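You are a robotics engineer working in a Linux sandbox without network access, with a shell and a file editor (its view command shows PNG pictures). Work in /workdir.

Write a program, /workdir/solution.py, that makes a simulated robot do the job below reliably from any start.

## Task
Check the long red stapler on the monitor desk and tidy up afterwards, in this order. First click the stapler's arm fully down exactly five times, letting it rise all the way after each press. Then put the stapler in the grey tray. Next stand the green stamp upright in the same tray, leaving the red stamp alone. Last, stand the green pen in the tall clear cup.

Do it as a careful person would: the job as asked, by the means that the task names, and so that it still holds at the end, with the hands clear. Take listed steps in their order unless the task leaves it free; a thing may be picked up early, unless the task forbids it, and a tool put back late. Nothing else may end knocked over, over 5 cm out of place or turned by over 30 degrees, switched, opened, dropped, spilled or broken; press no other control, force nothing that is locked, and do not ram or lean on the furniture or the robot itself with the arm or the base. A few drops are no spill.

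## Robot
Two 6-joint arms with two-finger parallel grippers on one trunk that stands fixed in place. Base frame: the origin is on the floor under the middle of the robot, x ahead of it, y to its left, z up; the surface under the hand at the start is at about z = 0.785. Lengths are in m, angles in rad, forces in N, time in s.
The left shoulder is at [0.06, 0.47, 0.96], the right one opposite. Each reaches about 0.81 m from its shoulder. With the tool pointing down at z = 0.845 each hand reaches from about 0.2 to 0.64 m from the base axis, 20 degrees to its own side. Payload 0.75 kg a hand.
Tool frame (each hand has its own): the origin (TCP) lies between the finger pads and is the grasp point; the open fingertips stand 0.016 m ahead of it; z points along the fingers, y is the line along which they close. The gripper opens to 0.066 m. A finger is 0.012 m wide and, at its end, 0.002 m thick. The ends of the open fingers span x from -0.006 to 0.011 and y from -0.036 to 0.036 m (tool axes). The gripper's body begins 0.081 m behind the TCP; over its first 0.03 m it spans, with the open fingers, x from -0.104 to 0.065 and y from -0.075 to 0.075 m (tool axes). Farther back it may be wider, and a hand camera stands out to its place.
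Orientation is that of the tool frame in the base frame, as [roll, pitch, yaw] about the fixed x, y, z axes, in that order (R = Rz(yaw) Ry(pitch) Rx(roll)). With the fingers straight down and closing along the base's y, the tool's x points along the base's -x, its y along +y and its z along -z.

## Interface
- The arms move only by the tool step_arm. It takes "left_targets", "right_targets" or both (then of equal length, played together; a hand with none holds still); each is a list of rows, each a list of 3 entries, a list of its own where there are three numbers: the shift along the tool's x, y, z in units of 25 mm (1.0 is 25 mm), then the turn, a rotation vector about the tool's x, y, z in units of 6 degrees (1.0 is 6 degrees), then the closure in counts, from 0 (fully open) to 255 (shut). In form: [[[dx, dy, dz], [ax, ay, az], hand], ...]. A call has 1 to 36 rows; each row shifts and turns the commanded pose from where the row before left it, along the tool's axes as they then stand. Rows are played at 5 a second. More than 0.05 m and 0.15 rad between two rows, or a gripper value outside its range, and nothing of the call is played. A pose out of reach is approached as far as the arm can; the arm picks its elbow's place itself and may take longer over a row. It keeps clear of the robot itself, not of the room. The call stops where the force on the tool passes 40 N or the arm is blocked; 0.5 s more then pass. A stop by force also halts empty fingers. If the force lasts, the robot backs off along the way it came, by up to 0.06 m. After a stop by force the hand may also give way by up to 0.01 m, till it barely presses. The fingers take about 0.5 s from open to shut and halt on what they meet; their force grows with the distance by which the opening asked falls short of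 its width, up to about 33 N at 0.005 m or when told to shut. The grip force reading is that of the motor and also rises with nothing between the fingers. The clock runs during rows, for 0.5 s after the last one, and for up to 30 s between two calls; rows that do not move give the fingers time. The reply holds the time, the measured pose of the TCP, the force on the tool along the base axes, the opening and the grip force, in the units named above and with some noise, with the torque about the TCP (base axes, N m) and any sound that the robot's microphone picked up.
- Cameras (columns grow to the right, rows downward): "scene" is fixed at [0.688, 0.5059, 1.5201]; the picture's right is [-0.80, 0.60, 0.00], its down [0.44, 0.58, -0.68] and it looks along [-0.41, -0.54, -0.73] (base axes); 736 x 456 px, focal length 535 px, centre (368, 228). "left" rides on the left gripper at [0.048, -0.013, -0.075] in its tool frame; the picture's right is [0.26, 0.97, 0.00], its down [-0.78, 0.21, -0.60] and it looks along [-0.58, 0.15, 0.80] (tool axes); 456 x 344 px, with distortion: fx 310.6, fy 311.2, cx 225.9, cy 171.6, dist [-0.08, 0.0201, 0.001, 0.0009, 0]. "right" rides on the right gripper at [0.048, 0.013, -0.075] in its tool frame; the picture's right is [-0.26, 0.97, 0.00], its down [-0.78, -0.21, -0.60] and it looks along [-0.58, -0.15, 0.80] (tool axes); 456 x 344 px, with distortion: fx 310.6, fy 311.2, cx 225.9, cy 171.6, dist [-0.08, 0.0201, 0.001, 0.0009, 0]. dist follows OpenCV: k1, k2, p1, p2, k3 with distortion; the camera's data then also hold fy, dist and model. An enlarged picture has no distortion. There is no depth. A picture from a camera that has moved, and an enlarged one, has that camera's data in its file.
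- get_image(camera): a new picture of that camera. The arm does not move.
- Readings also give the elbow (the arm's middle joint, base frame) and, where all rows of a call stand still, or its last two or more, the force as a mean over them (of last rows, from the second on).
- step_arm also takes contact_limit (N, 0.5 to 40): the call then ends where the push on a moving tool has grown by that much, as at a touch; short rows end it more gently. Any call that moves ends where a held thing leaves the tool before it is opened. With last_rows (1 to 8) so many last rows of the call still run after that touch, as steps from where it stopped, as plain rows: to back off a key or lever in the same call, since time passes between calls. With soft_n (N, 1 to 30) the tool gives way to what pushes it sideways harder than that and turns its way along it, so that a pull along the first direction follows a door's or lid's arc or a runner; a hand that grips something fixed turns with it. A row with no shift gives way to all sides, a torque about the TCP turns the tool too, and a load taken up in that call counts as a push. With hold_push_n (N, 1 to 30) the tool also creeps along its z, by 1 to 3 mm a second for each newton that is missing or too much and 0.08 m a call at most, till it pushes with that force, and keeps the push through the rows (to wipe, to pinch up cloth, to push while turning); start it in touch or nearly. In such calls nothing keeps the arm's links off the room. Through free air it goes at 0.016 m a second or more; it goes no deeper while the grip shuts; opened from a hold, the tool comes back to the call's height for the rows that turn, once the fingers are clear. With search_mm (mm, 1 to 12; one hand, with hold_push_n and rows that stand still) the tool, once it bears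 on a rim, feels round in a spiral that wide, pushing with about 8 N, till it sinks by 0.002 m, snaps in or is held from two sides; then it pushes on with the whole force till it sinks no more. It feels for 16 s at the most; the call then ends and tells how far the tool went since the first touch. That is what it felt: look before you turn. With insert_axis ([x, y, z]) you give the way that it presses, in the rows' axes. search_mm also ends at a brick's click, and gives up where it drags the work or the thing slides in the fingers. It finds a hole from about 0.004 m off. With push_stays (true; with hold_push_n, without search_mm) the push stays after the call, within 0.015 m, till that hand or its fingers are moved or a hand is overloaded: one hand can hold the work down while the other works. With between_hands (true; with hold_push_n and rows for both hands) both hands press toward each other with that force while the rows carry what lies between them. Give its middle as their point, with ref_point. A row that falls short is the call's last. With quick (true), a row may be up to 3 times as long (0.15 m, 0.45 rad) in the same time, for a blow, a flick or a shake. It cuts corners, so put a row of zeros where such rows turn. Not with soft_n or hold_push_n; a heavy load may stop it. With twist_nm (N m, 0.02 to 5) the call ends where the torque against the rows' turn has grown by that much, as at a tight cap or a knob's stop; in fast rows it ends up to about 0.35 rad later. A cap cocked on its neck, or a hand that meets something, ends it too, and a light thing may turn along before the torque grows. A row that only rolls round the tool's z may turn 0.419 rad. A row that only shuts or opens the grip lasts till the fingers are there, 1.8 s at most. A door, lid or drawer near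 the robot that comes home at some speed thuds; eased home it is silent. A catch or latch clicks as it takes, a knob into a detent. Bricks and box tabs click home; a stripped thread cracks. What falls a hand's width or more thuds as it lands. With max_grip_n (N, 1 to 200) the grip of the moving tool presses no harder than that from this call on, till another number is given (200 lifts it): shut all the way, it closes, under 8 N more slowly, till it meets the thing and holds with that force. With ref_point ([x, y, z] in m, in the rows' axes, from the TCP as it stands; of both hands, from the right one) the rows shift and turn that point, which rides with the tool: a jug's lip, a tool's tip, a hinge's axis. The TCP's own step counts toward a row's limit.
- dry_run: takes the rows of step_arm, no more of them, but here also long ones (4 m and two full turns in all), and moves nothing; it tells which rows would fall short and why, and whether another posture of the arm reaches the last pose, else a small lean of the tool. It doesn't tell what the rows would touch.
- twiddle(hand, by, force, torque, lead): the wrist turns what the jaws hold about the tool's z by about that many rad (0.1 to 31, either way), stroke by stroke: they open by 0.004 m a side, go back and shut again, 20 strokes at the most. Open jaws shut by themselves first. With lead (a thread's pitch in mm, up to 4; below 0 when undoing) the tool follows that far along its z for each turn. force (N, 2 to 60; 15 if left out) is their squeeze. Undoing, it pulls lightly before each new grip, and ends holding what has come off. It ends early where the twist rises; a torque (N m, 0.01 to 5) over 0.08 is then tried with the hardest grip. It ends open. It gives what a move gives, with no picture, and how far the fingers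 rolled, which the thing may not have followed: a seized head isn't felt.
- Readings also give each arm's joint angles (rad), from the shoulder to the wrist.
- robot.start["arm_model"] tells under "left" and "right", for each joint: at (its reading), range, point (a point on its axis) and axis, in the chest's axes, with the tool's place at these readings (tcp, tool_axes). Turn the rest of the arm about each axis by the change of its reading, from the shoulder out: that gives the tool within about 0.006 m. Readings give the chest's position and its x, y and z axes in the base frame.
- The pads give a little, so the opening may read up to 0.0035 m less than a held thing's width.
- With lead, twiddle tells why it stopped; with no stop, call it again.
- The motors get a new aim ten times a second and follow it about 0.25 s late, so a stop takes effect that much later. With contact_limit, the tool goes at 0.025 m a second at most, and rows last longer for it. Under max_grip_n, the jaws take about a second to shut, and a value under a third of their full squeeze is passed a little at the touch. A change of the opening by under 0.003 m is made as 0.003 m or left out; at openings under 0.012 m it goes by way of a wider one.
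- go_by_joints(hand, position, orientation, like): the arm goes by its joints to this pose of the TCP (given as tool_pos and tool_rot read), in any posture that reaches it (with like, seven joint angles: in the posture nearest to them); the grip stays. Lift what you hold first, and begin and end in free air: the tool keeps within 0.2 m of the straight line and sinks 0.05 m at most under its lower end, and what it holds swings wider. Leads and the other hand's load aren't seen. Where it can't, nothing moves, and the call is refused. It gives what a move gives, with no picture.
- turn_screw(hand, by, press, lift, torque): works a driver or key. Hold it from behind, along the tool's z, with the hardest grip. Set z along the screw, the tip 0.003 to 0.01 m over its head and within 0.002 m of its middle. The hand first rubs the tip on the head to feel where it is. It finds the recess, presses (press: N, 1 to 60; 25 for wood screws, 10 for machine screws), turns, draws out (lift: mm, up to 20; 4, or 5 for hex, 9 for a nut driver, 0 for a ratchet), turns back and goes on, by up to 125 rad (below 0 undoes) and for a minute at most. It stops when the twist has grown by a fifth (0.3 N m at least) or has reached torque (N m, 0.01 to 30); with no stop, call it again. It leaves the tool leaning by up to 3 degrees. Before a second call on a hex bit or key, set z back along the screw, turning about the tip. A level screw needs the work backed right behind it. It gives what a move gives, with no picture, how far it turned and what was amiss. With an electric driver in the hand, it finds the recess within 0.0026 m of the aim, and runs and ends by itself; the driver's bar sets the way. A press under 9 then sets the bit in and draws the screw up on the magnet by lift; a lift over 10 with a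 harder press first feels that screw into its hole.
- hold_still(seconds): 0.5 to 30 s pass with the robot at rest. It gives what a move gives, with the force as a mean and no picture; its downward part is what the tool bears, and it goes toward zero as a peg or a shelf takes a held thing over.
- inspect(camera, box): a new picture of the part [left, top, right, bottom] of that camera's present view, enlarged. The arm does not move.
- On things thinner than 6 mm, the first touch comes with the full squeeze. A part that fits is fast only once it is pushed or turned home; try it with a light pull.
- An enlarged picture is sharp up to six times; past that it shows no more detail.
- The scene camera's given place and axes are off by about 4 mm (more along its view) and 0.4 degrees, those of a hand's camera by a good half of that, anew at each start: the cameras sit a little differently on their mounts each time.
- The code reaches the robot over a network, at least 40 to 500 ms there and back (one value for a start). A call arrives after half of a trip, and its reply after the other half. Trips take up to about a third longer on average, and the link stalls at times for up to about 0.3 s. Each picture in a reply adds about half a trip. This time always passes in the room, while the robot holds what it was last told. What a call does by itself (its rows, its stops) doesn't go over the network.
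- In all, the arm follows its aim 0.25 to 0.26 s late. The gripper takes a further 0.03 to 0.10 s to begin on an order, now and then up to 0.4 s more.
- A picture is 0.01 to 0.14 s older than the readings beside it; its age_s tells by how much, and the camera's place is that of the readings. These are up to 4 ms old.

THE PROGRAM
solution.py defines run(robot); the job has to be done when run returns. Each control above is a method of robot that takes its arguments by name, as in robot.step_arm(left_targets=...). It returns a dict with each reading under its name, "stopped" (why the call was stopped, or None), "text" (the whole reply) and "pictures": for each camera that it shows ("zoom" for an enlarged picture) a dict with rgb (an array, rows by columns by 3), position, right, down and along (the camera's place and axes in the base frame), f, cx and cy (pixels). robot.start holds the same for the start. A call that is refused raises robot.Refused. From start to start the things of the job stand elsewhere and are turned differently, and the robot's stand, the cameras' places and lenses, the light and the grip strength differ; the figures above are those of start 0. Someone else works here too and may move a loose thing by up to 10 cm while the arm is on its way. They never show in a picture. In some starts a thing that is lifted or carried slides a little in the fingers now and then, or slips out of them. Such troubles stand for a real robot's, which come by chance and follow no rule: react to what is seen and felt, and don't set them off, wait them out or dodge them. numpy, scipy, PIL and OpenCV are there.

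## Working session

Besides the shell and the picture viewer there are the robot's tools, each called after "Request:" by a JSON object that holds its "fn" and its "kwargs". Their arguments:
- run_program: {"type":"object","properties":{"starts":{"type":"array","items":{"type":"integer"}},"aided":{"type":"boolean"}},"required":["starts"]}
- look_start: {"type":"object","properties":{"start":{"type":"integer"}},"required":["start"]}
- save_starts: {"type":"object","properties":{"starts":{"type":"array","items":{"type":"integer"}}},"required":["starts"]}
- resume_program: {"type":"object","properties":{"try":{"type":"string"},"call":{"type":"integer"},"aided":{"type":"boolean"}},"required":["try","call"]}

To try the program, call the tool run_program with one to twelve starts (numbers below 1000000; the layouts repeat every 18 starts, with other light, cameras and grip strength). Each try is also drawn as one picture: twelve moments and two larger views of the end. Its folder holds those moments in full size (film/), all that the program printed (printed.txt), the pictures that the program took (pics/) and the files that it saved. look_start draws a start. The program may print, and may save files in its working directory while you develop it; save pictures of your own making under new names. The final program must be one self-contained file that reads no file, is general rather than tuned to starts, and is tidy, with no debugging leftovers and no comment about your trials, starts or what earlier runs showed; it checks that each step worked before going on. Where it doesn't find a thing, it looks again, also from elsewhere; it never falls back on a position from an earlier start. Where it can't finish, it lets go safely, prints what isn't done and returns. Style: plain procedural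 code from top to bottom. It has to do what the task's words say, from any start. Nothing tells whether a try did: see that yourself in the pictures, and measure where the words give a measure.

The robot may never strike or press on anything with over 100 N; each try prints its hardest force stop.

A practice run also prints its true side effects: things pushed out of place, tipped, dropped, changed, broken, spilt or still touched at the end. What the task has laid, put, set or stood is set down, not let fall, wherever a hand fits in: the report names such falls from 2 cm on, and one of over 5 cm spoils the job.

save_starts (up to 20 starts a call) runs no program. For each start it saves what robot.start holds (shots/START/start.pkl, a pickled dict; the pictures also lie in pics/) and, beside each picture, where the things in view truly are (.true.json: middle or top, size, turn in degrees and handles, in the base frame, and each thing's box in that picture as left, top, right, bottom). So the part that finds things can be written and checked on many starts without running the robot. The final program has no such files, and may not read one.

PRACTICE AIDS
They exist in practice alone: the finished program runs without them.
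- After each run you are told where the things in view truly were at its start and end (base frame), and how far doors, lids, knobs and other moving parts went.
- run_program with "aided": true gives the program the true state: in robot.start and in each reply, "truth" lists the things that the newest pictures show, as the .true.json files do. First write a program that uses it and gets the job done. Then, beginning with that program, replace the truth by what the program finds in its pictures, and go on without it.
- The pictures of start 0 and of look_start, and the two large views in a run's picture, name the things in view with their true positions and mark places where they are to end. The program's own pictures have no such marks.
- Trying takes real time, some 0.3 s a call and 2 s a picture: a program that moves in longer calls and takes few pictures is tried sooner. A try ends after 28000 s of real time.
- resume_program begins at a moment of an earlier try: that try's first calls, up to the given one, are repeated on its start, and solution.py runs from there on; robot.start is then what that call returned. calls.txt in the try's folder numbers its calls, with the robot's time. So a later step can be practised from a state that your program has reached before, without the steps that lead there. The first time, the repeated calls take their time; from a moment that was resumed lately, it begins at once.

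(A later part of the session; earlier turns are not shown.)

```bash
cd /workdir && cat src/2_vision.py
```

```text
# ---------------------------------------------------------------- pictures

PICTURE_SIZE = {"scene": (736, 456), "left": (456, 344), "right": (456, 344)}
SAMPLES = 64
BARE = {"pen": 0.8}    # the share of the outline that clip and button leave free


def look_maps(rgb):
    """How red, green, slate grey, dark or dimmed each pixel is, balanced on the white desk."""
    image = rgb.astype(np.float32) + 1
    grey = image.mean(2)
    pale = (np.ptp(image, axis=2) < 0.35 * grey) & (image.max(2) < 245)
    pale = pale if pale.sum() > 100 else grey > 0
    white = np.median(image[pale & (grey >= np.percentile(grey[pale], 65))], axis=0)
    red, green, blue = cv2.split(cv2.GaussianBlur(image / white, (0, 0), 0.7))
    light = (red + green + blue) / 3
    return {"red": np.maximum(red - np.maximum(green, blue), 0) / 0.5,
            "green": np.maximum(green - np.maximum(red, blue), 0) / 0.2,
            "slate": cv2.GaussianBlur(np.clip((blue - red) / (light + 0.1), -0.05, 0.2), (0, 0), 1) / 0.15,
            "dark": -np.sqrt(np.minimum(light, 1.2)) / 0.45,
            "clear": -np.log(light) / 0.2, "light": light}


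def view_of(camera, picture):
    """A picture with its camera's data and a mask of what the arms hide."""
    pose = pose_of(picture["position"])
    axes = np.c_[picture["right"], picture["down"], picture["along"]]
    pose[:3, :3] = Rotation.from_matrix(axes).as_matrix()
    view = {"camera": camera, "given": pose, "f": picture["f"], "rgb": picture["rgb"],
            "centre": np.array([picture["cx"], picture["cy"]]), "maps": look_maps(picture["rgb"])}
    if camera in SIDE:
        view["joints"] = solve_joints(camera, read_tool(camera))
        view["mount"] = np.linalg.inv(read_tool(camera)) @ pose
    eye = camera_pose(view, now["mean"])
    blocks = [pair for hand in SIDE for pair in arm_blocks(hand)[slice(2, 8) if hand == camera else slice(None)]]
    hidden = np.zeros(view["rgb"].shape[:2], np.uint8)
    for base, corners in blocks:
        pixels, depth = project(view, eye, placed(base, skin(corners, 0.02)))
        if (depth > 0.004).sum() > 2:
            hull = cv2.convexHull(np.clip(pixels[depth > 0.004], -3e4, 3e4).astype(np.int32))
            cv2.fillConvexPoly(hidden, hull, 1)
    view["hidden"] = cv2.dilate(hidden, np.ones((5, 5)))
    return view


def take_view(camera, point=None, span=0.2):
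    """A new picture: the whole view, or a part some `span` high around a point, if that is in view."""
    size = np.array(PICTURE_SIZE[camera])
    box = np.r_[0, 0, size]
    if point is not None:
        whole = now["whole"][camera]
        if camera in SIDE:
            whole = dict(whole, joints=solve_joints(camera, read_tool(camera)))
        pixels, depth = project(whole, camera_pose(whole, now["mean"]), point[None])
        half = size / 2 * np.clip(span * whole["f"] / max(depth[0], 0.02) / size[1], 1 / 6, 1)
        if (np.abs(pixels[0] - size / 2) > size / 2 + half / 4).any():
            return None
        centre = np.clip(pixels[0], half, size - half)
        box = np.r_[centre - half, centre + half]
    reply = now["robot"].inspect(camera=camera, box=[int(round(edge)) for edge in box])
    return view_of(camera, reply["pictures"]["zoom"])


def camera_pose(view, mean):
    camera = view["camera"]
    if camera == "scene":
        return nudged(view["given"], mean[SLOT["scene"]])
    tool = link_poses(camera, view["joints"] + joint_error(camera, mean))[2]
    return shifted(tool, mean[SLOT[camera, "base"]]) @ nudged(view["mount"], mean[SLOT[camera, "mount"]])


def camera_slopes(view, mean):
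    """How the camera shifts and turns with each entry of the filter."""
    camera, pose = view["camera"], camera_pose(view, mean)
    slopes = np.zeros((6, len(mean)))
    for key in ["scene"] if camera == "scene" else [(camera, key) for key in CAMERA_DOUBT]:
        for i in range(SLOT[key].start, SLOT[key].stop):
            slopes[:, i] = twist_between(pose, camera_pose(view, mean + 1e-5 * np.eye(len(mean))[i])) / 1e-5
    return slopes


def project(view, eye, points):
    local = (points - eye[:3, 3]) @ eye[:3, :3]
    return local[:, :2] / np.maximum(local[:, 2:], 1e-4) * view["f"] + view["centre"], local[:, 2]


def sample(image, pixels, outside=None):
    """An image read at a 2-D array of pixels; beyond its border it is `outside` or runs on."""
    pixels = np.clip(pixels, -3e4, 3e4).astype(np.float32)
    if outside is None:
        return cv2.remap(image, pixels, None, cv2.INTER_LINEAR, borderMode=cv2.BORDER_REPLICATE)
    return cv2.remap(image, pixels, None, cv2.INTER_NEAREST, borderValue=outside)


# ---------------------------------------------------------------- outlines

def outline(view, eye, points):
    """Samples along a convex part's outline, as dense at its ends as along its sides."""
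    pixels, depth = project(view, eye, points)
    size = view["hidden"].shape[::-1]
    if depth.min() < 0.015 or (pixels.max(0) < 0).any() or (pixels.min(0) > size).any():
        return None
    first = cv2.convexHull(pixels.astype(np.float32), returnPoints=False)[:, 0]
    second = np.roll(first, -1)
    run = pixels[second] - pixels[first]
    normals = np.c_[run[:, 1], -run[:, 0]] / length(run)[:, None]
    bend = np.arccos(np.clip((normals * np.roll(normals, 1, 0)).sum(1), -1, 1))
    lead = length(run) / (length(run) + np.roll(length(run), 1))
    share = length(run) / length(run).sum() + (bend * lead + np.roll(bend * (1 - lead), -1)) / (3 * np.pi)
    marks = np.interp((np.arange(SAMPLES) + 0.5) / SAMPLES, np.r_[0, np.cumsum(share)] / share.sum(),
                      np.arange(len(first) + 1))
    edge, part = marks.astype(int), (marks % 1)[:, None]
    spots = points[first[edge]] * (1 - part) + points[second[edge]] * part
    pixel, far = project(view, eye, spots)
    flat = np.c_[normals[edge], -(normals[edge] * (pixel - view["centre"])).sum(1) / view["f"]]
    return {"spots": spots, "pixels": pixel, "normals": normals[edge], "scale": view["f"] / far.mean(),
            "pull": view["f"] / far[:, None] * flat @ eye[:3, :3].T,
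            "polygon": pixels[first].round().astype(np.int32)}


def contrast(view, look, line, shifts, gap, hidden):
    """Per shift in pixels and sample: how clearly the part shows inside its outline and not outside."""
    pixels = line["pixels"] + shifts[:, None]
    inner, outer = pixels - gap * line["normals"], pixels + gap * line["normals"]
    step = sample(view["maps"][look], inner) - sample(view["maps"][look], outer)
    if look == "clear":
        step = np.where(step > 3, -0.4, step)
    usable = (sample(hidden, inner, 1) | sample(hidden, outer, 1)) == 0
    return np.clip(step / 0.4, -1, 1) * usable


def find_edges(view, look, line, reach, hidden):
    """Per sample: the way to the best edge along the normal, and whether it shows or could show."""
    offsets = np.arange(-reach - 1.5, reach + 1.51, 0.5)
    pixels = line["pixels"][:, None] + line["normals"][:, None] * offsets[:, None]
    blocked = sample(hidden, pixels, 1) > 0
    profile = sample(view["maps"][look], pixels)
    steps = (profile[:, :-6] - profile[:, 6:]) * ~(blocked[:, :-6] | blocked[:, 6:])
    steps = 2 * steps if look == "clear" else steps
    ways, rows = offsets[3:-3], np.arange(len(steps))
    best = np.argmax(np.minimum(steps, 0.6) * (1 - 0.5 * (ways / (reach + 1)) ** 2) + 0.05 * steps, 1)
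    peak = np.maximum(steps - 0.5 * steps[rows, best, None], 0) * (np.abs(ways - ways[best, None]) <= 2)
    miss = (peak * ways).sum(1) / (peak.sum(1) + 1e-9) + 0.4
    visible = ~blocked[:, np.abs(offsets) <= 3].any(1)
    if look in ("dark", "clear"):
        visible &= sample(view["maps"]["light"], pixels)[:, offsets > 0].max(1) > 0.42
    return miss, visible & (steps[rows, best] > 0.15), visible


def outlines(view, eye, poses):
    """The parts in view, nearest first, each with a mask of what lies in front of it."""
    cover = view["hidden"].copy()
    order = sorted(poses, key=lambda name: length(poses[name][:3, 3] - eye[:3, 3]) + (name == "tray"))
    for name in order:
        seam = outline(view, eye, placed(poses[name], PEN_SEAM)) if name == "pen" else None
        if seam:
            cv2.fillConvexPoly(cover, seam["polygon"], 1)
        # Seen nearly end-on, the pen's barrel shows dark rather than green.
        sight = poses[name][:3, 3] - eye[:3, 3]
        end_on = name == "pen" and abs(sight @ poses[name][:3, 0]) > 0.8 * length(sight)
        for index, (look, points) in enumerate(PARTS[name]):
            line = outline(view, eye, placed(poses[name], points))
            if line is not None:
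                yield name, index, "dark" if end_on else look, line, cover
                if look != "clear":
                    cv2.fillConvexPoly(cover, line["polygon"], 1)


def grid_of(radius, count):
    steps = np.linspace(-radius, radius, count)
    return np.stack(np.meshgrid(steps, steps), -1).reshape(-1, 2)


# ---------------------------------------------------------------- fitting

def robust_step(rows, misses, spreads, weights, prior, offset):
    """A least-squares step that discounts outliers; also gives its information matrix."""
    step = np.zeros(len(prior))
    for _ in range(5):
        weight = weights / (spreads ** 2 + (misses - rows @ step) ** 2)
        information = prior + rows.T @ (rows * weight[:, None])
        step = np.linalg.solve(information, rows.T @ (weight * misses) - prior @ offset)
    return step, information


def fit(view, names):
    """Fit the filter to the named things' outlines, without keeping the result.

    Gives the change of the filter, its information matrix, and for each thing how much of its
    outline could be seen and how much of that was met.
    """
    prior = information = np.linalg.inv(now["cov"])
    change = np.zeros(len(prior))
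    slopes = camera_slopes(view, now["mean"])
    for sweep in range(8):
        poses = {name: nudged(pose, change[SLOT[name]]) for name, pose in where.items()}
        eye = camera_pose(view, now["mean"] + change)
        found, grades = [], {name: {"seen": 0, "met": 0, "hits": 0, "misses": 0} for name in names}
        for name, index, look, line, cover in outlines(view, eye, poses):
            if name not in names:
                continue
            pull, spots, scale = line["pull"], line["spots"], line["scale"]
            rows = -np.c_[pull, np.cross(spots - eye[:3, 3], pull)] @ slopes
            rows[:, SLOT[name]] = np.c_[pull, np.cross(spots - poses[name][:3, 3], pull)]
            doubt = min(np.sqrt(((rows @ now["cov"]) * rows).sum(1).max()), 0.02 * scale, 25)
            tolerance = max(1.3, (2.0 if name == "tray" else 1.2) * MM * scale)
            reach = max(2.5 * doubt * 0.55 ** sweep, 2 * tolerance)
            miss, shows, visible = find_edges(view, look, line, round(reach), cover)
            if sweep == 0 and reach > 8:
                shifts = grid_of(reach, 25)
                score = contrast(view, look, line, shifts, reach / 12 + 1, cover).mean(1)
                miss = line["normals"] @ shifts[np.argmax(score - 0.1 * (length(shifts) / reach) ** 2)]
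                shows, reach = np.full(SAMPLES, index == 0 and score.max() > 0.25), reach / 2
            weight = np.full(SAMPLES, 0.08 if name == "tray" or index else 0.2)
            found.append((rows[shows], miss[shows], np.full(shows.sum(), reach / 4), weight[shows]))
            stands_out = contrast(view, look, line, np.zeros((1, 2)), tolerance + 0.7, cover)[0] > 0.25
            met = (shows & stands_out & (np.abs(miss) < tolerance)).mean()
            grades[name]["hits"] += met
            grades[name]["misses"] += visible.mean() - met
            if index == 0 and visible.any():
                grades[name].update(seen=visible.mean(), met=met / visible.mean() / BARE.get(name, 1))
            elif visible.mean() > 0.4:
                # A second part that is plainly there, or plainly not, weighs in with the first.
                grade, share = grades[name], met / visible.mean()
                agrees = share > 0.7 if grade["met"] > 0.6 else share < 0.12
                grade["seen"] += 0.3 * (agrees and grade["seen"] > 0)
                grade["met"] /= 1 + (share < 0.12)
        if found:
            step, information = robust_step(*map(np.concatenate, zip(*found)), prior, change)
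            change = change + step
    return change, information, grades


def verdict(name, grade):
    """True where a thing is seen in its place, False where it is seen not to be, else None."""
    if grade["seen"] < (0.5 if name == "cup" else 0.25 if grade["met"] > 0.9 else 0.4):
        return None
    return True if grade["met"] >= 0.65 else False if grade["met"] < 0.45 else None


def measure(view):
    """Update the filter with the things that fit a picture; gives each thing's grade."""
    for name in where:
        loosen(name, RESTING * [0.015, 0.015, 0, 0, 0, 0.02])
    names, grades = list(where), {}
    while names:
        change, information, latest = fit(view, names)
        grades.update(latest)
        wrong = [name for name in names if grades[name]["seen"] > 0 and grades[name]["met"] < 0.6]
        if not wrong:
            now["cov"] = np.linalg.inv(information)
            for name in where:
                where[name] = nudged(where[name], change[SLOT[name]])
            now["mean"][:SLOT["stapler"].start] += change[:SLOT["stapler"].start]
            break
        names.remove(min(wrong, key=lambda name: grades[name]["met"]))
    return grades


def likely_slides(name, views):
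    """Grips into which a held thing may have slid and turned, those that stand out most first."""
    hand = holder(name)
    slides = itertools.product(range(-24, 25, 8), range(-8, 25, 8), range(-48, 49, 8))
    grips = np.array([pose_of([x * MM, 0, z * MM], y=turn * DEG) for x, z, turn in slides]) @ arms[hand]["grip"]
    scores = np.zeros(len(grips))
    for view in views:
        eye = camera_pose(view, now["mean"])
        for index, pose in enumerate(true_tool(hand) @ grips):
            for _, _, look, line, cover in outlines(view, eye, {name: pose}):
                scores[index] += contrast(view, look, line, np.zeros((1, 2)), 4 * MM * line["scale"], cover).mean()
    return grips[np.argsort(-scores)]


def fit_grip(name, grip, views):
    """Refine a grip on the pictures: gives it with the grades of those that show enough of the thing."""
    hand = holder(name)
    for _ in range(2):
        believe(name, true_tool(hand) @ grip, IN_HAND, true_tool(hand))
        grades = [grade for grade in (measure(view)[name] for view in views) if grade["seen"] >= 0.25]
        start, grip = grip, np.linalg.inv(true_tool(hand)) @ where[name]
        if length(twist_between(start, grip)[3:]) < 4 * DEG:
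            break
    return grip, grades


def measure_grip(name, views):
    """Find how a held thing sits between the fingers; the old grip is kept unless a picture shows better."""
    hand = holder(name)
    grip, grades = fit_grip(name, arms[hand]["grip"], views)
    if any(grade["met"] < 0.6 for grade in grades):
        for other, graded in [fit_grip(name, start, views) for start in likely_slides(name, views)[:4]]:
            if sum(grade["hits"] for grade in graded) > sum(grade["hits"] for grade in grades) + 0.15:
                grip, grades = other, graded
    if any(grade["met"] >= 0.6 for grade in grades):
        arms[hand]["grip"] = grip
    believe(name, true_tool(hand) @ arms[hand]["grip"], IN_HAND, true_tool(hand))


def measure_fingers(view):
    """Find how the hand's camera sits on its mount from the open fingers in its picture."""
    hand, slot = view["camera"], SLOT[view["camera"], "mount"]
    prior, mount = np.diag(1 / np.square(CAMERA_DOUBT["mount"])), np.zeros(6)
    nothing = np.zeros_like(view["hidden"])
    for reach in (30, 20, 12, 8, 5, 3, 3):
        eye, found = nudged(view["mount"], mount), []
        for finger in both_fingers(FINGER_END, OPEN):
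            line = outline(view, eye, finger)
            miss, shows, _ = find_edges(view, "dark", line, reach, nothing)
            shows &= line["spots"][:, 2] > -0.012
            rows = -np.c_[line["pull"], np.cross(line["spots"] - eye[:3, 3], line["pull"])]
            found.append((rows[shows], miss[shows], np.full(shows.sum(), reach / 3), np.full(shows.sum(), 0.2)))
        rows, misses, spreads, weights = map(np.concatenate, zip(*found))
        step, information = robust_step(rows, misses, spreads, weights, prior, mount)
        mount += step
    if (np.abs(misses) < 1.2).sum() >= max(24, 0.8 * len(misses)):
        now["mean"][slot] = mount
        now["cov"][slot, slot] = np.linalg.inv(information) + 0.04 * np.linalg.inv(prior)


# ---------------------------------------------------------------- searching a picture

def resting_poses(name, fallen):
    """How a thing can lie at the desk's origin: as usual and, if asked, fallen over."""
    poses = [pose_of([0, 0, 5 * MM * (name == "pen")])]
    if fallen and name == "stapler":
        poses += [pose_of([0, side * 0.03, 0.019], x=side * 90 * DEG) for side in (1, -1)]
    if fallen and name == "green stamp":
        poses += [pose_of([0.035, 0, 0.014], x=90 * DEG, z=-90 * DEG), pose_of([0.035, 0, 0.027], y=-90 * DEG)]
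    return poses


def poses_in_cup():
    """How the pen can stand in the cup, leaning on its rim."""
    foot = where["cup"] @ pose_of([0, 0, CUP_FLOOR])
    return [foot @ pose_of(y=11 * DEG, z=turn * DEG) @ pose_of([0, 0, 0.071], y=end * DEG)
            for end in (90, -90) for turn in range(0, 360, 90)]


def candidates(view, name, fallen=False):
    """Poses anywhere on the desk at which a thing stands out in a picture, best first."""
    eye = camera_pose(view, now["mean"])
    cover = view["hidden"].copy()
    for other, _, _, line, _ in outlines(view, eye, where):
        if other not in (name, "tray", "cup") or (other, name) == ("tray", "cup"):
            cv2.fillConvexPoly(cover, line["polygon"], 1)
    look, points = PARTS[name][0]
    turns = {"cup": [0], "tray": range(0, 180, 6)}.get(name, range(0, 360, 10))
    offsets = grid_of(0.025, {"cup": 21, "tray": 9}.get(name, 13))
    least = {"dark": -1.8, "clear": -9}.get(look, 0.3)
    marked = ((view["maps"][look] > least) & (cover == 0)).astype(np.uint8)
    distance = cv2.distanceTransform(1 - marked, cv2.DIST_L2, 3)
    cells = itertools.product(np.arange(0.18, 0.76, 0.05), np.arange(-0.4, 0.45, 0.05))
    found = []
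    for cell, rest in itertools.product(cells, resting_poses(name, fallen)):
        centre = placed(pose_of([*cell, DESK]) @ rest, points).mean(0)
        pixels, depth = project(view, eye, centre + np.c_[np.r_[[[0, 0]], offsets], np.zeros(len(offsets) + 1)])
        scale = view["f"] / depth[0]
        if depth[0] < 0.05 or sample(distance, pixels[None, 1:], 1e6).min() > 0.012 * scale:
            continue
        for turn in turns:
            pose = pose_of([*cell, DESK], z=turn * DEG) @ rest
            score = np.zeros(len(offsets))
            for index, (part_look, part) in enumerate(PARTS[name]):
                line = outline(view, eye, placed(pose, part))
                if line is None or (index and score.max() < 0.25):
                    break
                gap = max(1.5, (5 if name == "tray" else 3) * MM * scale)
                score += contrast(view, part_look, line, pixels[1:] - pixels[0], gap, cover).mean(1) / (1 + index)
            if score.max() > 0.2:
                pose = shifted(pose, np.r_[offsets[score.argmax()], 0])
                found.append((score.max(), shifted(pose, UP * (floor_under(name, pose[:3, 3]) - DESK))))
    distinct = []
    for _, pose in sorted(found, key=lambda pair: -pair[0])[:300]:
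        apart = [twist_between(pose, other) for other in distinct]
        if all(length(twist[:3]) > 0.025 or length(twist[3:]) > 35 * DEG for twist in apart):
            distinct.append(pose)
    return distinct[:6]


def adopt(name, poses, doubt, view):
    """Fit a thing from each of these poses and keep the best fit, if the picture bears it out."""
    before, cov, tried = where.get(name), now["cov"].copy(), []
    for pose in poses:
        believe(name, pose, doubt)
        change, _, grades = fit(view, [name])
        tried.append((grades[name], nudged(pose, change[SLOT[name]])))
    grade, pose = max(tried, key=lambda pair: pair[0]["hits"] - pair[0]["misses"])
    if grade["seen"] >= 0.4 and verdict(name, grade):
        believe(name, pose, doubt)
        if verdict(name, measure(view)[name]):
            return True
    else:
        now["cov"] = cov
    del where[name]
    if before is not None:
        where[name] = before
    return False


def close_view(camera, name, pose):
    points = np.concatenate([placed(pose, corners) for corners in BLOCKS[name]])
    return take_view(camera, points.mean(0), length(np.ptp(points, axis=0)) + 0.06)


def search(view, name, fallen=False):
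    """Look for a thing all over a picture, and check the likely places in enlarged pictures."""
    poses = poses_in_cup() if fallen and name == "pen" and "cup" in where else candidates(view, name, fallen)
    for _ in range(2):
        near = [pose for pose in poses if length(pose[:3, 3] - poses[0][:3, 3]) < 0.06]
        poses = [pose for pose in poses if length(pose[:3, 3] - poses[0][:3, 3]) >= 0.06]
        close = close_view(view["camera"], name, near[0]) if near else None
        if close and any(adopt(name, near, doubt, close) for doubt in [RESTING, ASKEW][:1 + fallen]):
            return True
    return False
```

```bash
cd /workdir && cat src/3_motion.py
```

```text
# ---------------------------------------------------------------- clearance

def obstacles(hand, skip):
    things = [(where[name], corners) for name in where if name not in skip for corners in BLOCKS[name]]
    return things + arm_blocks(OTHER[hand]) + [(np.eye(4), corners) for corners in now["furniture"]]


def room(hand, joints, width, load=None, grip=None, skip=None):
    """For each posture and obstacle: how much room the arm and its load have beyond their margins."""
    upper, fore, tool = true_links(hand, joints)
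    parts = [(tool, skin(corners, 3 * margin), margin)
             for part, margin in zip(FINGER, (3 * MM, 6 * MM, 8 * MM)) for corners in both_fingers(part, width)]
    parts += [(tool, skin(corners, 0.025), 12 * MM) for corners in PALM]
    parts += [(link, skin(LINK, 0.04), 20 * MM) for link in (upper, fore)]
    if load:
        parts += [(tool @ grip, skin(corners, 0.014), 2 * MM) for corners in BLOCKS[load]]
    points = np.concatenate([placed(poses, spots) for poses, spots, _ in parts], 1)
    margins = np.concatenate([np.full(len(spots), margin) for _, spots, margin in parts])
    gaps = [(gap_to(corners, (points - pose[:3, 3]) @ pose[:3, :3]) - margins).min(1)
            for pose, corners in obstacles(hand, (load, skip))]
    palm = np.concatenate([skin(corners, 0.025) for corners in PALM[:3]])
    return np.transpose(gaps + [gap_to(LINK, placed(np.linalg.inv(fore) @ tool, palm)).min(1) - 10 * MM])


def strain(hand, joints):
    """How awkward postures are; infinite beyond the joints' ranges."""
    read = joints - joint_error(hand)
    spare = np.minimum(read - LOWEST, HIGHEST - read)
    awkward = np.exp(-np.maximum(spare, 0) / [0.1, 0.1, 0.25, 0.2, 0.2, 0.2]) @ [1, 1, 4, 1, 1, 1]
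    awkward += 0.05 * (read[..., 3] ** 2 + read[..., 5] ** 2) + 50 * np.maximum(STRETCHED - 0.03 - read[..., 2], 0)
    return np.where((spare >= 0).all(-1), awkward, np.inf)


def choose(hand, sweeps, costs, width, count=1, **load):
    """The cheapest sweeps of tool poses that are within reach and clear, as (cost, index) pairs.

    After repeated trouble the choice is varied, so as not to fail in the same way again.
    """
    joints = joints_for(hand, sweeps)
    jumps = np.abs(np.diff(joints, axis=1)).max((1, 2), initial=0) > 1
    costs = np.where(jumps, np.inf, costs + strain(hand, joints).max(1))
    costs += now["whim"] * now["dice"].random(len(costs))
    order, good = np.argsort(costs)[:min(np.isfinite(costs).sum(), 300)], []
    for first in range(0, len(order), 15):
        batch = order[first:first + 15]
        if len(good) >= count and costs[batch[0]] > sorted(good)[count - 1][0] - 0.3:
            break
        gaps = room(hand, joints[batch].reshape(-1, 6), width, **load).reshape(len(batch), sweeps.shape[1], -1)
        for index, gap in zip(batch, gaps.min(1)):
            if gap.min() >= 0:
                good.append((costs[index] + np.exp(-gap[gap > 0] / (6 * MM)).sum(), index))
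    return sorted(good)[:count]


# ---------------------------------------------------------------- moving an arm

# How far each joint trails its command, moving down its range and up it; refined after each move.
FIRST_LAGS = np.array([[-0.07, -1.1, -0.45, 0, -0.2, -0.15], [0.05, 0.55, 0.3, 0, 0.2, 0.15]]) * DEG
BRISK, GENTLE, SLOW = 1.0, 0.6, 0.25
LIFTS = (0, 0.025, 0.05, 0.09, 0.14, 0.2)


def joint_lag(hand):
    return solve_joints(hand, arms[hand]["aim"]) - solve_joints(hand, read_tool(hand))


def play(hand, aims):
    """Command these tool poses row by row; raises where the arm is stopped or loses its load."""
    arm, rows = arms[hand], []
    closure = round(255 * (1 - arm["width"] / OPEN))
    for aim in aims:
        twist = twist_between(arm["aim"], aim)
        count = int(max(length(twist[:3]) / 0.045, length(twist[3:]) / 0.14)) + 1
        for _ in range(count):
            shift, turn = twist.reshape(2, 3) @ arm["aim"][:3, :3] / count
            rows.append([(shift / 0.025).tolist(), (turn / (6 * DEG)).tolist(), closure])
            arm["aim"] = nudged(arm["aim"], twist / count)
    before = true_joints(hand)
    for first in range(0, len(rows), 36):
        now["reply"] = now["robot"].step_arm(**{hand + "_targets": rows[first:first + 36]})
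        if now["reply"]["stopped"]:
            arm["aim"] = read_tool(hand)
            break
    # The joints' play is only known near the posture in which it was seen.
    kept, slot = np.exp(-length(true_joints(hand) - before) / 0.5), SLOT[hand, "play"]
    now["mean"][slot] *= kept
    now["cov"][slot, :] *= kept
    now["cov"][:, slot] *= kept
    loosen((hand, "play"), CAMERA_DOUBT["play"] * np.sqrt(1 - kept ** 2))
    name = arm["holds"]
    if name and opening(hand) < 0.5 * arm["held width"]:
        arm["holds"] = None
        del where[name]
        raise RuntimeError(f"the {name} slipped out of the fingers")
    if name:
        believe(name, true_tool(hand) @ arm["grip"], IN_HAND, true_tool(hand))
    if now["reply"]["stopped"]:
        raise RuntimeError(f"the {hand} arm was stopped: {now['reply']['stopped']}")


def follow(hand, path, pace):
    """Move along a path of joint angles, easing in and out and leading each joint by its lag."""
    tools = link_poses(hand, path)[2]
    turns = Rotation.from_matrix(tools[1:, :3, :3] @ np.swapaxes(tools[:-1, :3, :3], 1, 2)).magnitude()
    steps = np.max([length(np.diff(tools[:, :3, 3], axis=0)) / 0.03, turns / 0.12,
                    np.abs(np.diff(path, axis=0)).max(1) / 0.12], axis=0)
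    marks = np.r_[0, np.cumsum(steps / pace + 1e-9)]
    bounds = np.linspace(0, marks[-1], int(marks[-1] / 22) + 2)
    lags = arms[hand]["lags"]
    for start, end in zip(bounds, bounds[1:]):
        share = np.linspace(0, 1, int(1.5 * (end - start)) + 3)[1:]
        times = start + (end - start) * share ** 2 * (3 - 2 * share)
        joints = np.transpose([np.interp(times, marks, column) for column in path.T])
        lag, commands = joint_lag(hand), []
        for last, target in zip(np.r_[[true_joints(hand)], joints], joints):
            lag = np.clip(lag + 25 * (target - last), *lags)
            commands.append(target - joint_error(hand) + lag)
        play(hand, link_poses(hand, np.array(commands + commands[-1:]))[2])
        lags[:] = np.where(lags == lag, joint_lag(hand), lags)
        lags[:] = np.sort(np.clip(lags, FIRST_LAGS - DEG, FIRST_LAGS + DEG), axis=0)


def straight(hand, first, last):
    """Joint angles that take the tool straight from one posture to another."""
    start, end = true_links(hand, np.array([first, last]))[2]
    twist = twist_between(start, end)
    count = int(max(length(twist[:3]) / 0.012, length(twist[3:]) / 0.06)) + 2
    return joints_for(hand, np.array([nudged(start, twist * share) for share in np.linspace(0, 1, count)]))


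def possible(path, first):
    """Whether a path is smooth and keeps to the joints' ranges, or at least to those it starts from."""
    within_range = (path > np.minimum(LOWEST, first) - 0.08) & (path < np.maximum(HIGHEST, first) + 0.08)
    return within_range.all() and np.abs(np.diff(path, axis=0)).max() < 0.35


def reach(hand, tool, pace=SLOW, tolerance=1 * MM):
    """Move the tool straight to a pose nearby, and correct what it falls short."""
    for _ in range(4):
        path = straight(hand, true_joints(hand), joints_for(hand, tool))
        if not possible(path, path[0]):
            raise RuntimeError(f"the {hand} hand can't reach that far")
        follow(hand, path, pace)
        miss = twist_between(true_tool(hand), tool)
        if length(miss[:3]) < tolerance and length(miss[3:]) < 12 * tolerance:
            break


def raised(hand, joints, lift):
    """A posture with the tool higher up, drawn toward the shoulder where need be; or None."""
    tool = true_links(hand, joints)[2]
    inward = (shoulder(hand) - tool[:3, 3]) * [1, 1, 0]
    for pull in (0, 0.5, 1):
        higher = joints_for(hand, shifted(tool, lift * (UP + pull * inward / length(inward))))
        if lift == 0 or (np.isfinite(strain(hand, higher)) and higher[2] > min(joints[2], STRETCHED) - 0.05):
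            return higher
    return None


def drawn_in(hand, joints, lift):
    """Two paths that bend a nearly straight arm: up from the shoulder, then down from the elbow.

    Turning against each other there, the two joints' friction would read as a force that stops the arm.
    """
    bend = STRETCHED + 0.12 - joints[2]
    swing = bend / 2 + 0.02 + lift / (UPPER_ARM + FOREARM)
    corners = np.tile(joints, (3, 1))
    corners[1:, 1:3] += [[-swing, -0.01], [0.01 - swing, bend]]
    tool, paths = true_links(hand, joints)[2], []
    for start, end in zip(corners, corners[1:]):
        tools = true_links(hand, np.linspace(start, end, 16))[2]
        tools[:, :3, 3] += HAND * (tool[:3, 2] - tools[:, :3, 2])
        tools[:, :3, :3] = tool[:3, :3]
        paths.append(np.clip(joints_for(hand, tools), np.minimum(LOWEST, joints), np.maximum(HIGHEST, joints)))
    return paths


def route(hand, first, last, margin, detours=0):
    """The lowest clear way between two postures, as paths up, across and down; or None.

    Where no plain way is clear, so many detours over random postures are tried.
    """
    body = {"width": opening(hand), "load": arms[hand]["holds"], "grip": arms[hand]["grip"]}
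    needed = np.minimum(room(hand, np.array([first, last]), **body).min(0) - 2 * MM, margin)

    def checked(*paths):
        fine = all(possible(path, first) and (room(hand, path, **body) >= needed).all() for path in paths)
        return list(paths) if fine else None

    def leg(a, b, by_joints=False):
        if a is None or b is None:
            return None
        path = np.linspace(a, b, int(np.abs(b - a).max() / 0.03) + 2) if by_joints else straight(hand, a, b)
        return checked(path) if path[:, 2].min() > min(a[2], b[2], STRETCHED) - 0.05 else None

    ups = {lift: checked(*drawn_in(hand, first, lift)) if first[2] < STRETCHED < last[2]
           else leg(first, raised(hand, first, lift)) for lift in LIFTS}
    downs = {lift: leg(raised(hand, last, lift), last) for lift in LIFTS}
    ways = [(up + down + 0.06 * by_joints, up, down, by_joints) for up in LIFTS for down in LIFTS
            for by_joints in (False, True) if ups[up] and downs[down]]
    for _, up, down, by_joints in sorted(ways):
        across = leg(ups[up][-1][-1], downs[down][0][0], by_joints)
        if across:
            return ups[up] + across + downs[down]
    for share in np.linspace(0, 1, detours):
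        up = ups[now["dice"].choice(LIFTS)] or [first[None]]
        down = downs[now["dice"].choice(LIFTS)] or [last[None]]
        a, b = up[-1][-1], down[0][0]
        via = a + (b - a) * now["dice"].random(6) + now["dice"].normal(0, 0.1 + 0.3 * share, 6)
        across = checked(np.linspace(a, via, 40), np.linspace(via, b, 40))
        if across:
            return up + across + down
    return None


def travel(hand, tool):
    """Move the tool to a pose, around whatever is in the way."""
    first, last = true_joints(hand), joints_for(hand, tool)
    if np.abs(last - first).max() < 0.02:
        return
    paths = route(hand, first, last, 15 * MM) or route(hand, first, last, 2 * MM, detours=150)
    if not paths:
        raise RuntimeError(f"the {hand} arm has no clear way")
    for path in paths:
        if np.ptp(path, axis=0).max() > 0.005:
            follow(hand, path, GENTLE if arms[hand]["holds"] else BRISK)


def set_fingers(hand, width, stages=1):
    """Open or shut the fingers to a width; in several stages this is gentler."""
    arm = arms[hand]
    if width != arm["width"]:
        for stage in np.linspace(min(opening(hand), OPEN), width, stages + 1)[1:]:
            arm["width"] = stage
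            play(hand, [arm["aim"]] * 2)
```

```bash
cd /workdir && cat src/4_job.py
```

```text
# ---------------------------------------------------------------- looking around

DESK_SPOTS = np.array([[0.42, 0.0, DESK], [0.42, 0.2, DESK], [0.4, -0.2, DESK], [0.3, 0.1, DESK], [0.52, 0.05, DESK]])


def watch(hand, point, advance=0.2, swing=0.0, roll=0.0):
    """Aim a hand's camera at a point. With the usual values, the hand stands back out of the way."""
    way = point - shoulder(hand)
    bearing = np.arctan2(way[1], way[0]) + swing
    advance = min(advance, length(way[:2]) - 0.12)
    poses = []
    for back, height in itertools.product((0, 0.04, 0.08), (0, 0.05, -0.05)):
        eye = shoulder(hand) + [0, 0, 0.27 - 0.3 * advance + height]
        eye[:2] += (advance - back) * np.array([np.cos(bearing), np.sin(bearing)])
        sight = point - eye
        camera = pose_of(eye, y=np.arccos(sight[2] / length(sight)), z=np.arctan2(sight[1], sight[0]))
        poses.append([camera @ pose_of(z=roll) @ pose_of(y=24 * DEG) @ pose_of([-0.048, 0, 0.075])])
    best = choose(hand, np.array(poses), 0.3 * np.arange(len(poses)), OPEN)
    if not best:
        raise RuntimeError(f"the {hand} hand has no place to look from")
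    travel(hand, poses[best[0][1]][0])
    set_fingers(hand, OPEN)


def look(name, first=None, wanted=1):
    """Check a thing from one camera after another, till enough of them have seen it in its place.

    Gives None where no camera can tell. Furniture may hide the thing from the scene camera, so
    that one does not outvote the hands' cameras.
    """
    votes, told = 0, False
    for camera in sorted(PICTURE_SIZE, key=lambda camera: camera != first):
        view = close_view(camera, name, where[name]) if votes < wanted else None
        there = verdict(name, measure(view)[name]) if view else None
        votes += (there is True) - (there is False and camera in SIDE)
        told = told or there is not None
    return votes > 0 if told else None


def check_grip(name):
    cameras = sorted(PICTURE_SIZE, key=lambda camera: camera != holder(name))
    views = [close_view(camera, name, where[name]) for camera in cameras]
    measure_grip(name, [view for view in views if view])


def find(name, needed=True):
    """Make sure where a thing is: check it, or else search for it from one place after another."""
    free, last = [hand for hand in SIDE if not arms[hand]["holds"]], where.get(name)
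    if last is not None:
        if look(name):
            return
        for hand in free:
            watch(hand, middle(name))
        loosen(name, RESTING / 4)
        if look(name):
            return
    tour = [(spot, advance, swing) for advance, swing in ((0.2, 0), (0.4, 0.25)) for spot in DESK_SPOTS]
    for stand in [None] + tour:
        cameras = free
        if stand:
            cameras = [min(free, key=lambda hand: length(stand[0] - shoulder(hand)))]
            for hand in set(free) - set(cameras):
                watch(hand, DESK_SPOTS[0])
            watch(cameras[0], *stand)
        views = [take_view(camera) for camera in ["scene"] + cameras]
        for fallen, view in itertools.product((False, True)[:1 + (name in GOAL)], views):
            if search(view, name, fallen) and look(name, wanted=3):
                return
    where.pop(name, None)
    if last is not None:
        believe(name, last, RESTING)
    if needed:
        raise RuntimeError(f"the {name} is nowhere to be seen")


def check_desk():
    """Find again whatever is no longer where it was."""
    for name, grade in measure(take_view("scene")).items():
        if verdict(name, grade) is False and not holder(name):
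            find(name, needed=False)


def desk_edge(view):
    """The x at which the white desk begins in the scene camera's picture."""
    xs, ys = np.arange(0.1, 0.4, 0.005), np.arange(-0.3, 0.3, 0.01)
    pixels = np.array([project(view, view["given"], np.array([[x, y, DESK] for y in ys]))[0] for x in xs])
    light = np.median(sample(view["maps"]["light"], pixels), axis=1)
    return xs[np.argmax(light[4:] - light[:-4]) + 2]


def fence_off():
    """Keep the arms off the monitor behind the things and the machine to the right of them."""
    spots = np.array([pose[:3, 3] for pose in where.values()]) / MM
    behind, beside = spots[:, 0].max() + 55, spots[:, 1].min() - 140
    monitor = where["green stamp"][1, 3] / MM + 80
    now["furniture"] = [DESK_TOP, PLATFORM,
                        block((behind, 1200), (monitor, 1200), (890, 1500)),
                        block((behind + 100, 1200), (-1200, 1200), (700, 1500)),
                        block((behind - 260, 1200), (-1200, beside), (700, 890)),
                        block((behind - 160, 1200), (-1200, beside), (890, 1500))]


def survey():
    """Find the things and calibrate both hands on them."""
    now["whole"] = {camera: take_view(camera) for camera in PICTURE_SIZE}
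    now["scene eye"] = now["whole"]["scene"]["given"][:3, 3]
    now["desk edge"] = desk_edge(now["whole"]["scene"])
    names = ["stapler", "green stamp", "tray", "pen", "red stamp", "cup"]
    for name in names:
        search(now["whole"]["scene"], name)
    for hand in SIDE:
        measure_fingers(now["whole"][hand])
        watch(hand, DESK_SPOTS[0])
    for hand in SIDE:
        for advance, swing, roll in ((0.2, 0, 0), (0.36, 0.3, 0.5), (0.36, -0.3, -0.5), (0.2, 0, 0)):
            watch(hand, DESK_SPOTS[0] + [0, 0.05 * SIDE[hand], 0], advance, swing, roll)
            view = take_view(hand)
            measure(view)
            for name in names:
                if name not in where:
                    search(view, name)
    for name in names:
        if name not in where:
            find(name, needed=name != "red stamp")
    fence_off()


# ---------------------------------------------------------------- clicking the stapler

CLICKS = 5
PRESS_POINT, PRESS_STROKE = np.array([0.041, 0, 0.0585]), np.array([0.004, 0, -0.0158])


def leaning(tilt, turn):
    """The tool pointing down, tilted toward the side that it is turned to."""
    return pose_of(y=(180 - tilt) * DEG, z=turn * DEG)


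def on_tips(tool, point, spread):
    """The tool shifted so that its fingertips end at a point; `spread` weighs the lowest corner."""
    tips = placed(tool, np.concatenate(both_fingers(FINGER_END[:4], 0)))
    weights = np.exp((tips[:, 2].min() - tips[:, 2]) / spread)
    return shifted(tool, point - np.r_[weights @ tips[:, :2] / weights.sum(), tips[:, 2].min()])


def push_to_stop(hand, bottom):
    """Push down till the fingers sink no farther, which has to be at about this pose."""
    lags, heights = arms[hand]["lags"].copy(), []
    reach(hand, shifted(bottom, -5 * MM * UP), tolerance=1)
    arms[hand]["lags"] = lags
    for _ in range(4):
        heights.append(true_tool(hand)[2, 3] - bottom[2, 3])
        if len(heights) > 1 and heights[-2] - heights[-1] < 1.3 * MM and abs(heights[-1]) < 6 * MM:
            return
        if heights[-1] < -6 * MM:
            break
        play(hand, [shifted(arms[hand]["aim"], -k * MM * UP) for k in (2, 4, 4)])
    raise RuntimeError("the stapler's arm was not felt on its stop")


def press(hand, touch):
    """Press the stapler's arm once and count the click, also where the force ends the push down there."""
    bottom = shifted(touch, where["stapler"][:3, :3] @ PRESS_STROKE)
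    reach(hand, touch, tolerance=1)
    try:
        push_to_stop(hand, bottom)
    except RuntimeError:
        now["clicks"] += abs(true_tool(hand)[2, 3] - bottom[2, 3]) < 3 * MM
        raise
    now["clicks"] += 1
    loosen("stapler", RESTING / 6)


def click_stapler():
    find("stapler")
    if now["clicks"] == CLICKS:
        return
    check_desk()
    stances = list(itertools.product(range(0, 50, 5), range(0, 360, 15)))
    touches = np.array([on_tips(leaning(*stance), PRESS_POINT, 1 * MM) for stance in stances])
    sweeps = np.stack([shifted(where["stapler"] @ touches, up * UP) for up in (-0.025, 0, 0.05)], 1)
    costs = np.array([tilt / 30 for tilt, _ in stances])
    plans = [(cost, hand, index) for hand in SIDE for cost, index in choose(hand, sweeps, costs, 0, skip="stapler")]
    if not plans:
        raise RuntimeError("no hand can press the stapler")
    _, hand, index = min(plans)
    watch(OTHER[hand], middle("stapler"))
    travel(hand, sweeps[index, 2])
    if not look("stapler", hand, wanted=2):
        raise RuntimeError("the stapler is not where it was")
    set_fingers(hand, 0)
    while True:
        reach(hand, shifted(where["stapler"] @ touches[index], 12 * MM * UP), tolerance=2 * MM)
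        if not look("stapler", OTHER[hand]):
            raise RuntimeError("the stapler is not seen with its arm up")
        if now["clicks"] == CLICKS:
            break
        press(hand, where["stapler"] @ touches[index])
    reach(hand, shifted(where["stapler"] @ touches[index], 0.05 * UP), GENTLE, 0.01)
    watch(hand, middle("stapler"))


# ---------------------------------------------------------------- tidying up

GOAL = {"stapler": "tray", "green stamp": "tray", "pen": "cup"}
JAWS = {"stapler": 0.056, "green stamp": OPEN, "pen": 0.028}
BACK = 0.05


def grasps(name):
    """Tool poses in a thing's own axes that grip it, as taken and as held, and how much each is disliked.

    Fingers that close askew turn the thing on the desk until it lies flat between them.
    """
    found = []
    if name == "stapler":
        for tilt, turn, skew, along in itertools.product(range(-30, 61, 10), (0, 180), (0, -10, 10, -20, 20),
                                                         (0, -0.025, 0.025)):
            tool = shifted(leaning(tilt, turn), [along, 0, 0.044 + along / 10])
            found.append((tool, skew, (tilt / 45) ** 2 + abs(skew) / 10 + 8 * bool(along)))
    if name == "green stamp":
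        steepest, back = (70, 0) if upright(name) else (130, 7 * MM)
        for tilt, turn, skew in itertools.product(range(-steepest, steepest + 1, 10), range(0, 360, 90),
                                                  (0, -15, 15, -30, 30)):
            tool = shifted(leaning(tilt, turn), [0, 0, 0.052]) @ pose_of([0, 0, -back])
            found.append((tool, skew, (tilt / 60) ** 2 + abs(skew) / 20 + (turn % 180 > 0) * (1 + abs(skew) / 5)))
    if name == "pen":
        # The rubber grip gives a better hold than the end with the clip.
        for tilt, turn, along in itertools.product(range(-40, 51, 10), (0, 180), (-40, -32, 32, 40)):
            tool = on_tips(leaning(tilt, turn), np.array([along, 0, -4.2]) * MM, 4 * MM)
            found.append((tool, 0, (tilt / 50) ** 2 + 3 * (along < 0) + abs(along) / 80))
    held, _, costs = map(np.array, zip(*found))
    vertical = np.r_[0, 0, 0, where[name][2, :3]]
    return np.array([nudged(tool, skew * DEG * vertical) for tool, skew, _ in found]), held, costs


def relay_berths(name):
    """Stops on the desk for a thing that no single grasp takes all the way, and their costs.

    They are rated by how well the hand next to the goal can take the thing on from there. A fallen
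    stamp may also be laid down again, where that hand can take it aslant.
    """
    places = itertools.product(now["desk edge"] + np.arange(0.1, 0.29, 0.03), np.arange(-0.12, 0.2, 0.03),
                               range(0, 360, 30))
    spots = np.array([pose_of([x, y, DESK], z=turn * DEG) for x, y, turn in places
                      if floor_under(name, [x, y, DESK]) == DESK])
    costs = 4 + (np.max([length(spots[:, :2, 3] - shoulder(hand)[:2]) for hand in SIDE], axis=0) - 0.5) / 0.08
    hand = min(SIDE, key=lambda hand: length(shoulder(hand) - middle(GOAL[name])))
    usual, *fallen = resting_poses(name, name == "green stamp" and not upright(name))
    _, tools, dislikes = grasps(name)
    onward = strain(hand, joints_for(hand, (spots @ usual)[:, None] @ tools[dislikes < 0.5]))
    found = list(zip(spots @ usual, costs + np.minimum(onward.min(1, initial=9), 9)))
    for rest in fallen:
        aslant = spots @ shifted(leaning(45, 0), [-0.02, 0, 0.022])
        found += [(spots[index] @ rest, cost + 8)
                  for cost, index in choose(hand, aslant[:, None], costs, OPEN, count=40, skip=name)]
    return map(np.array, zip(*found))


def berths(name, relay):
    """Where a thing may be set down, in the axes of its goal, and how much each place is disliked."""
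    goal, hull = where[GOAL[name]], np.concatenate([skin(corners, 0.02) for corners in BLOCKS[name]])
    if relay:
        poses, costs = relay_berths(name)
    elif name == "pen":
        poses = goal @ [pose_of([0, 0, CUP_FLOOR + 0.072], y=end * DEG, z=turn * DEG)
                        for end in (90, -90) for turn in range(0, 360, 15)]
        costs = np.zeros(len(poses))
    else:
        rows = (-42, -34, 34, 42) if name == "stapler" else range(-45, 46, 15)
        places = itertools.product(range(-60, 61, 20), rows, range(0, 360, 10 if name == "stapler" else 30))
        poses = np.array([pose_of([x * MM, y * MM, TRAY_FLOOR], z=turn * DEG) for x, y, turn in places])
        poses = goal @ poses[(np.abs(placed(poses, hull)[..., :2]) < TRAY_INSIDE - 12 * MM).all((1, 2))]
        costs = 20 * np.maximum(now["desk edge"] + 0.15 - poses[:, 0, 3], 0)
    for other in set(where) - {name, None if relay else GOAL[name]}:
        points = within(other, placed(poses, hull))
        free = np.min([gap_to(corners, points).min(1) for corners in BLOCKS[other]], axis=0) > 0.022
        poses, costs = poses[free], costs[free]
    return np.linalg.inv(goal) @ poses, costs


def hover_height(name, relay):
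    return 0.095 if name == "pen" and not relay else 0.035


def hides(tools, eye, point):
    """For each tool pose: whether the hand would stand between an eye and a point."""
    sight = placed(np.linalg.inv(tools), np.linspace(point, eye, 60))
    return np.min([gap_to(corners, sight).min(1) for corners in hand_blocks(0)], axis=0) < 0.012


def best_berth(hand, name, grip, relay, poses, costs):
    """The cheapest of these berths for a thing held like this, as a list of one (cost, index) or none."""
    tools = where[GOAL[name]] @ poses @ np.linalg.inv(grip)
    hover = hover_height(name, relay)
    sweeps = np.stack([shifted(tools, hover * UP), tools, tools @ pose_of([0, 0, -BACK])], 1)
    costs = costs + strain(hand, joints_for(hand, sweeps[:, 2]))
    if name == "pen" and not relay:
        mouth, onlooker = middle("cup") + 0.05 * UP, shoulder(OTHER[hand]) * [1, 0.55, 1] + [0.14, 0, 0.2]
        costs += 3 * hides(sweeps[:, 0], onlooker, mouth) + hides(sweeps[:, 0], now["scene eye"], mouth)
    return choose(hand, sweeps[:, :2], costs, JAWS[name], load=name, grip=grip)


def plan_grasp(name, rounds):
    """The hand and grasp that serve best for both taking a thing and setting it down.

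    The more rounds the thing has been carried, the less a further stop on the way is liked.
    """
    tools, held, costs = grasps(name)
    taken = where[name] @ tools
    sweeps = np.stack([taken @ pose_of([0, 0, -back]) for back in (BACK, BACK / 2, 0)], 1)
    # With the fingers one above the other, a grip would tip the thing or lean on the desk.
    costs = np.where(np.abs(taken[:, 2, 1]) < 0.45, costs, np.inf)
    takes = [(cost, hand, index) for hand in SIDE for cost, index in choose(
        hand, sweeps, costs + strain(hand, joints_for(hand, shifted(taken, 0.03 * UP))) / 4, JAWS[name], count=14)]
    plans = []
    for relay in (False, True):
        poses, prices = berths(name, relay)
        prices = prices + 3 * rounds * relay
        for cost, hand, index in sorted(takes):
            if not plans or cost + prices.min(initial=99) < min(plans)[0]:
                best = best_berth(hand, name, np.linalg.inv(held[index]), relay, poses, prices)
                plans += [(cost + more, hand, index, relay) for more, _ in best]
    if not plans:
        raise RuntimeError(f"no hand can take the {name}")
    _, hand, index, relay = min(plans)
    return hand, tools[index], held[index], relay


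def pick_up(name, hand, grasp, held, relay):
    watch(OTHER[hand], middle(name))
    set_fingers(hand, JAWS[name])
    travel(hand, where[name] @ grasp @ pose_of([0, 0, -BACK]))
    for back, wanted in ((0.022, 2), (0, 1)):
        if not look(name, hand, wanted):
            raise RuntimeError(f"the {name} is not where it was")
        reach(hand, where[name] @ grasp @ pose_of([0, 0, -back]))
    width = np.ptp(placed(np.linalg.inv(grasp), PARTS[name][0][1])[:, 1])
    set_fingers(hand, 0, stages=3)
    if not 4 * MM < opening(hand) < width + 6 * MM:
        raise RuntimeError(f"the fingers missed the {name}")
    grip = np.linalg.inv(true_tool(hand)) @ where[name] @ grasp @ np.linalg.inv(held)
    arms[hand].update({"holds": name, "grip": grip, "held width": opening(hand), "relay": relay})
    reach(hand, shifted(true_tool(hand), 0.025 * UP), tolerance=0.01)


def set_down(name):
    hand, goal = holder(name), GOAL[name]
    arm, relay = arms[hand], arms[hand]["relay"]
    check_grip(name)
    if not relay:
        watch(OTHER[hand], middle(goal))
        find(goal)
    poses, costs = berths(name, relay)
    # Where the fingers would touch first, the thing is let go a few millimetres higher.
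    for drop in (0, 4 * MM, 12 * MM)[:3 if name == "pen" else 2]:
        best = best_berth(hand, name, arm["grip"], relay, shifted(poses, drop * UP), costs)
        if best:
            break
    else:
        arm["relay"] = not relay
        raise RuntimeError(f"the {name} can't be set down as it is held")

    def over_berth(height):
        return shifted(where[goal] @ poses[best[0][1]] @ np.linalg.inv(arm["grip"]), (drop + height) * UP)

    hover = hover_height(name, relay)
    if relay:
        watch(OTHER[hand], over_berth(0)[:3, 3])
    travel(hand, over_berth(hover))
    for heights in ((hover, hover - 0.025), (hover - 0.025, 0)):
        if not relay and look(goal) is False:
            raise RuntimeError(f"the {goal} is not where it was")
        check_grip(name)
        for height in heights:
            reach(hand, over_berth(height))
    arm["holds"] = None
    set_fingers(hand, JAWS[name], stages=3)
    loosen(name, ASKEW / 2 if name == "pen" and not relay else RESTING / 4)
    loosen(goal, RESTING / 6)
    reach(hand, true_tool(hand) @ pose_of([0, 0, -BACK]), tolerance=0.01)
    watch(hand, middle(name))


def in_place(name):
    """Whether a thing, as last seen, rests in its tray or cup."""
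    pose = where[name]
    if name == "pen":
        # Nothing but the cup can hold the pen this steeply.
        return abs(pose[2, 0]) > np.cos(30 * DEG) and length(within("cup", pose[:3, 3])[0, :2]) < 0.035
    corners = within("tray", placed(pose, np.concatenate(BLOCKS[name])))
    on_its_side = name == "stapler" and abs(pose[2, 1]) > np.cos(15 * DEG)
    return (np.abs(corners[:, :2]) < TRAY_INSIDE + 6 * MM).all() and (pose[2, 2] > np.cos(6 * DEG) or on_its_side)


def tidy(name):
    for rounds in range(5):
        if not holder(name):
            find(GOAL[name])
            find(name)
            if in_place(name):
                return
            check_desk()
            pick_up(name, *plan_grasp(name, rounds))
        set_down(name)
    raise RuntimeError(f"the {name} does not stay in the {GOAL[name]}")


def back_off(hand):
    """Draw a hand a little away from whatever it was doing."""
    tool = true_tool(hand)
    if tool[2, 3] > DESK + 0.2:
        return
    if arms[hand]["holds"]:
        reach(hand, shifted(tool, 0.02 * UP), tolerance=0.01)
        return
    if opening(hand) > 3 * MM:
        set_fingers(hand, OPEN)
    succeeds(reach, hand, tool @ pose_of([0, 0, -BACK]), SLOW, 0.01)
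    watch(hand, DESK_SPOTS[0])


def let_go(hand):
    """Set down what a hand holds, on a free place or else right below, and stand back."""
    arm = arms[hand]
    arm["relay"] = True
    if arm["holds"] and not attempt(set_down, arm["holds"]) and arm["holds"]:
        corners = placed(where[arm["holds"]], np.concatenate(BLOCKS[arm["holds"]]))
        drop = corners[:, 2].min() - floor_under(arm["holds"], corners.mean(0))
        arm["holds"] = None
        reach(hand, shifted(true_tool(hand), -drop * UP), tolerance=3 * MM)
    back_off(hand)


def succeeds(step, *arguments):
    try:
        step(*arguments)
    except (RuntimeError, now["robot"].Refused) as trouble:
        print(f"Trouble: {trouble}.")
        return False
    return True


def attempt(step, *arguments):
    """Do a step, backing off and beginning it anew after trouble; False if it keeps failing."""
    for setbacks in range(10):
        now["whim"] = max(setbacks - 1, 0)
        if succeeds(step, *arguments):
            return True
        for hand in SIDE:
            succeeds(back_off, hand)
    return False


def run(robot):
    doubt = np.concatenate(list(DOUBT.values()))
    where.clear()
    now.update(robot=robot, reply=robot.start, mean=np.zeros(len(doubt)), cov=np.diag(doubt ** 2),
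               clicks=0, furniture=[DESK_TOP, PLATFORM], dice=np.random.default_rng(0), whim=0)
    for hand in SIDE:
        arms[hand] = {"aim": read_tool(hand), "width": OPEN, "lags": FIRST_LAGS.copy(),
                      "holds": None, "grip": None}
    steps = [("find the things", survey), ("click the stapler five times", click_stapler)]
    steps += [(f"put the {name} in the {goal}", tidy, name) for name, goal in GOAL.items()]
    steps += [(f"see that the {name} has stayed", tidy, name) for name in GOAL]
    while steps and attempt(*steps[0][1:]):
        steps.pop(0)
    if steps:
        for hand in SIDE:
            attempt(let_go, hand)
    print("Not done: " + "; ".join(step[0] for step in steps) + "." if steps else "All done.")
```

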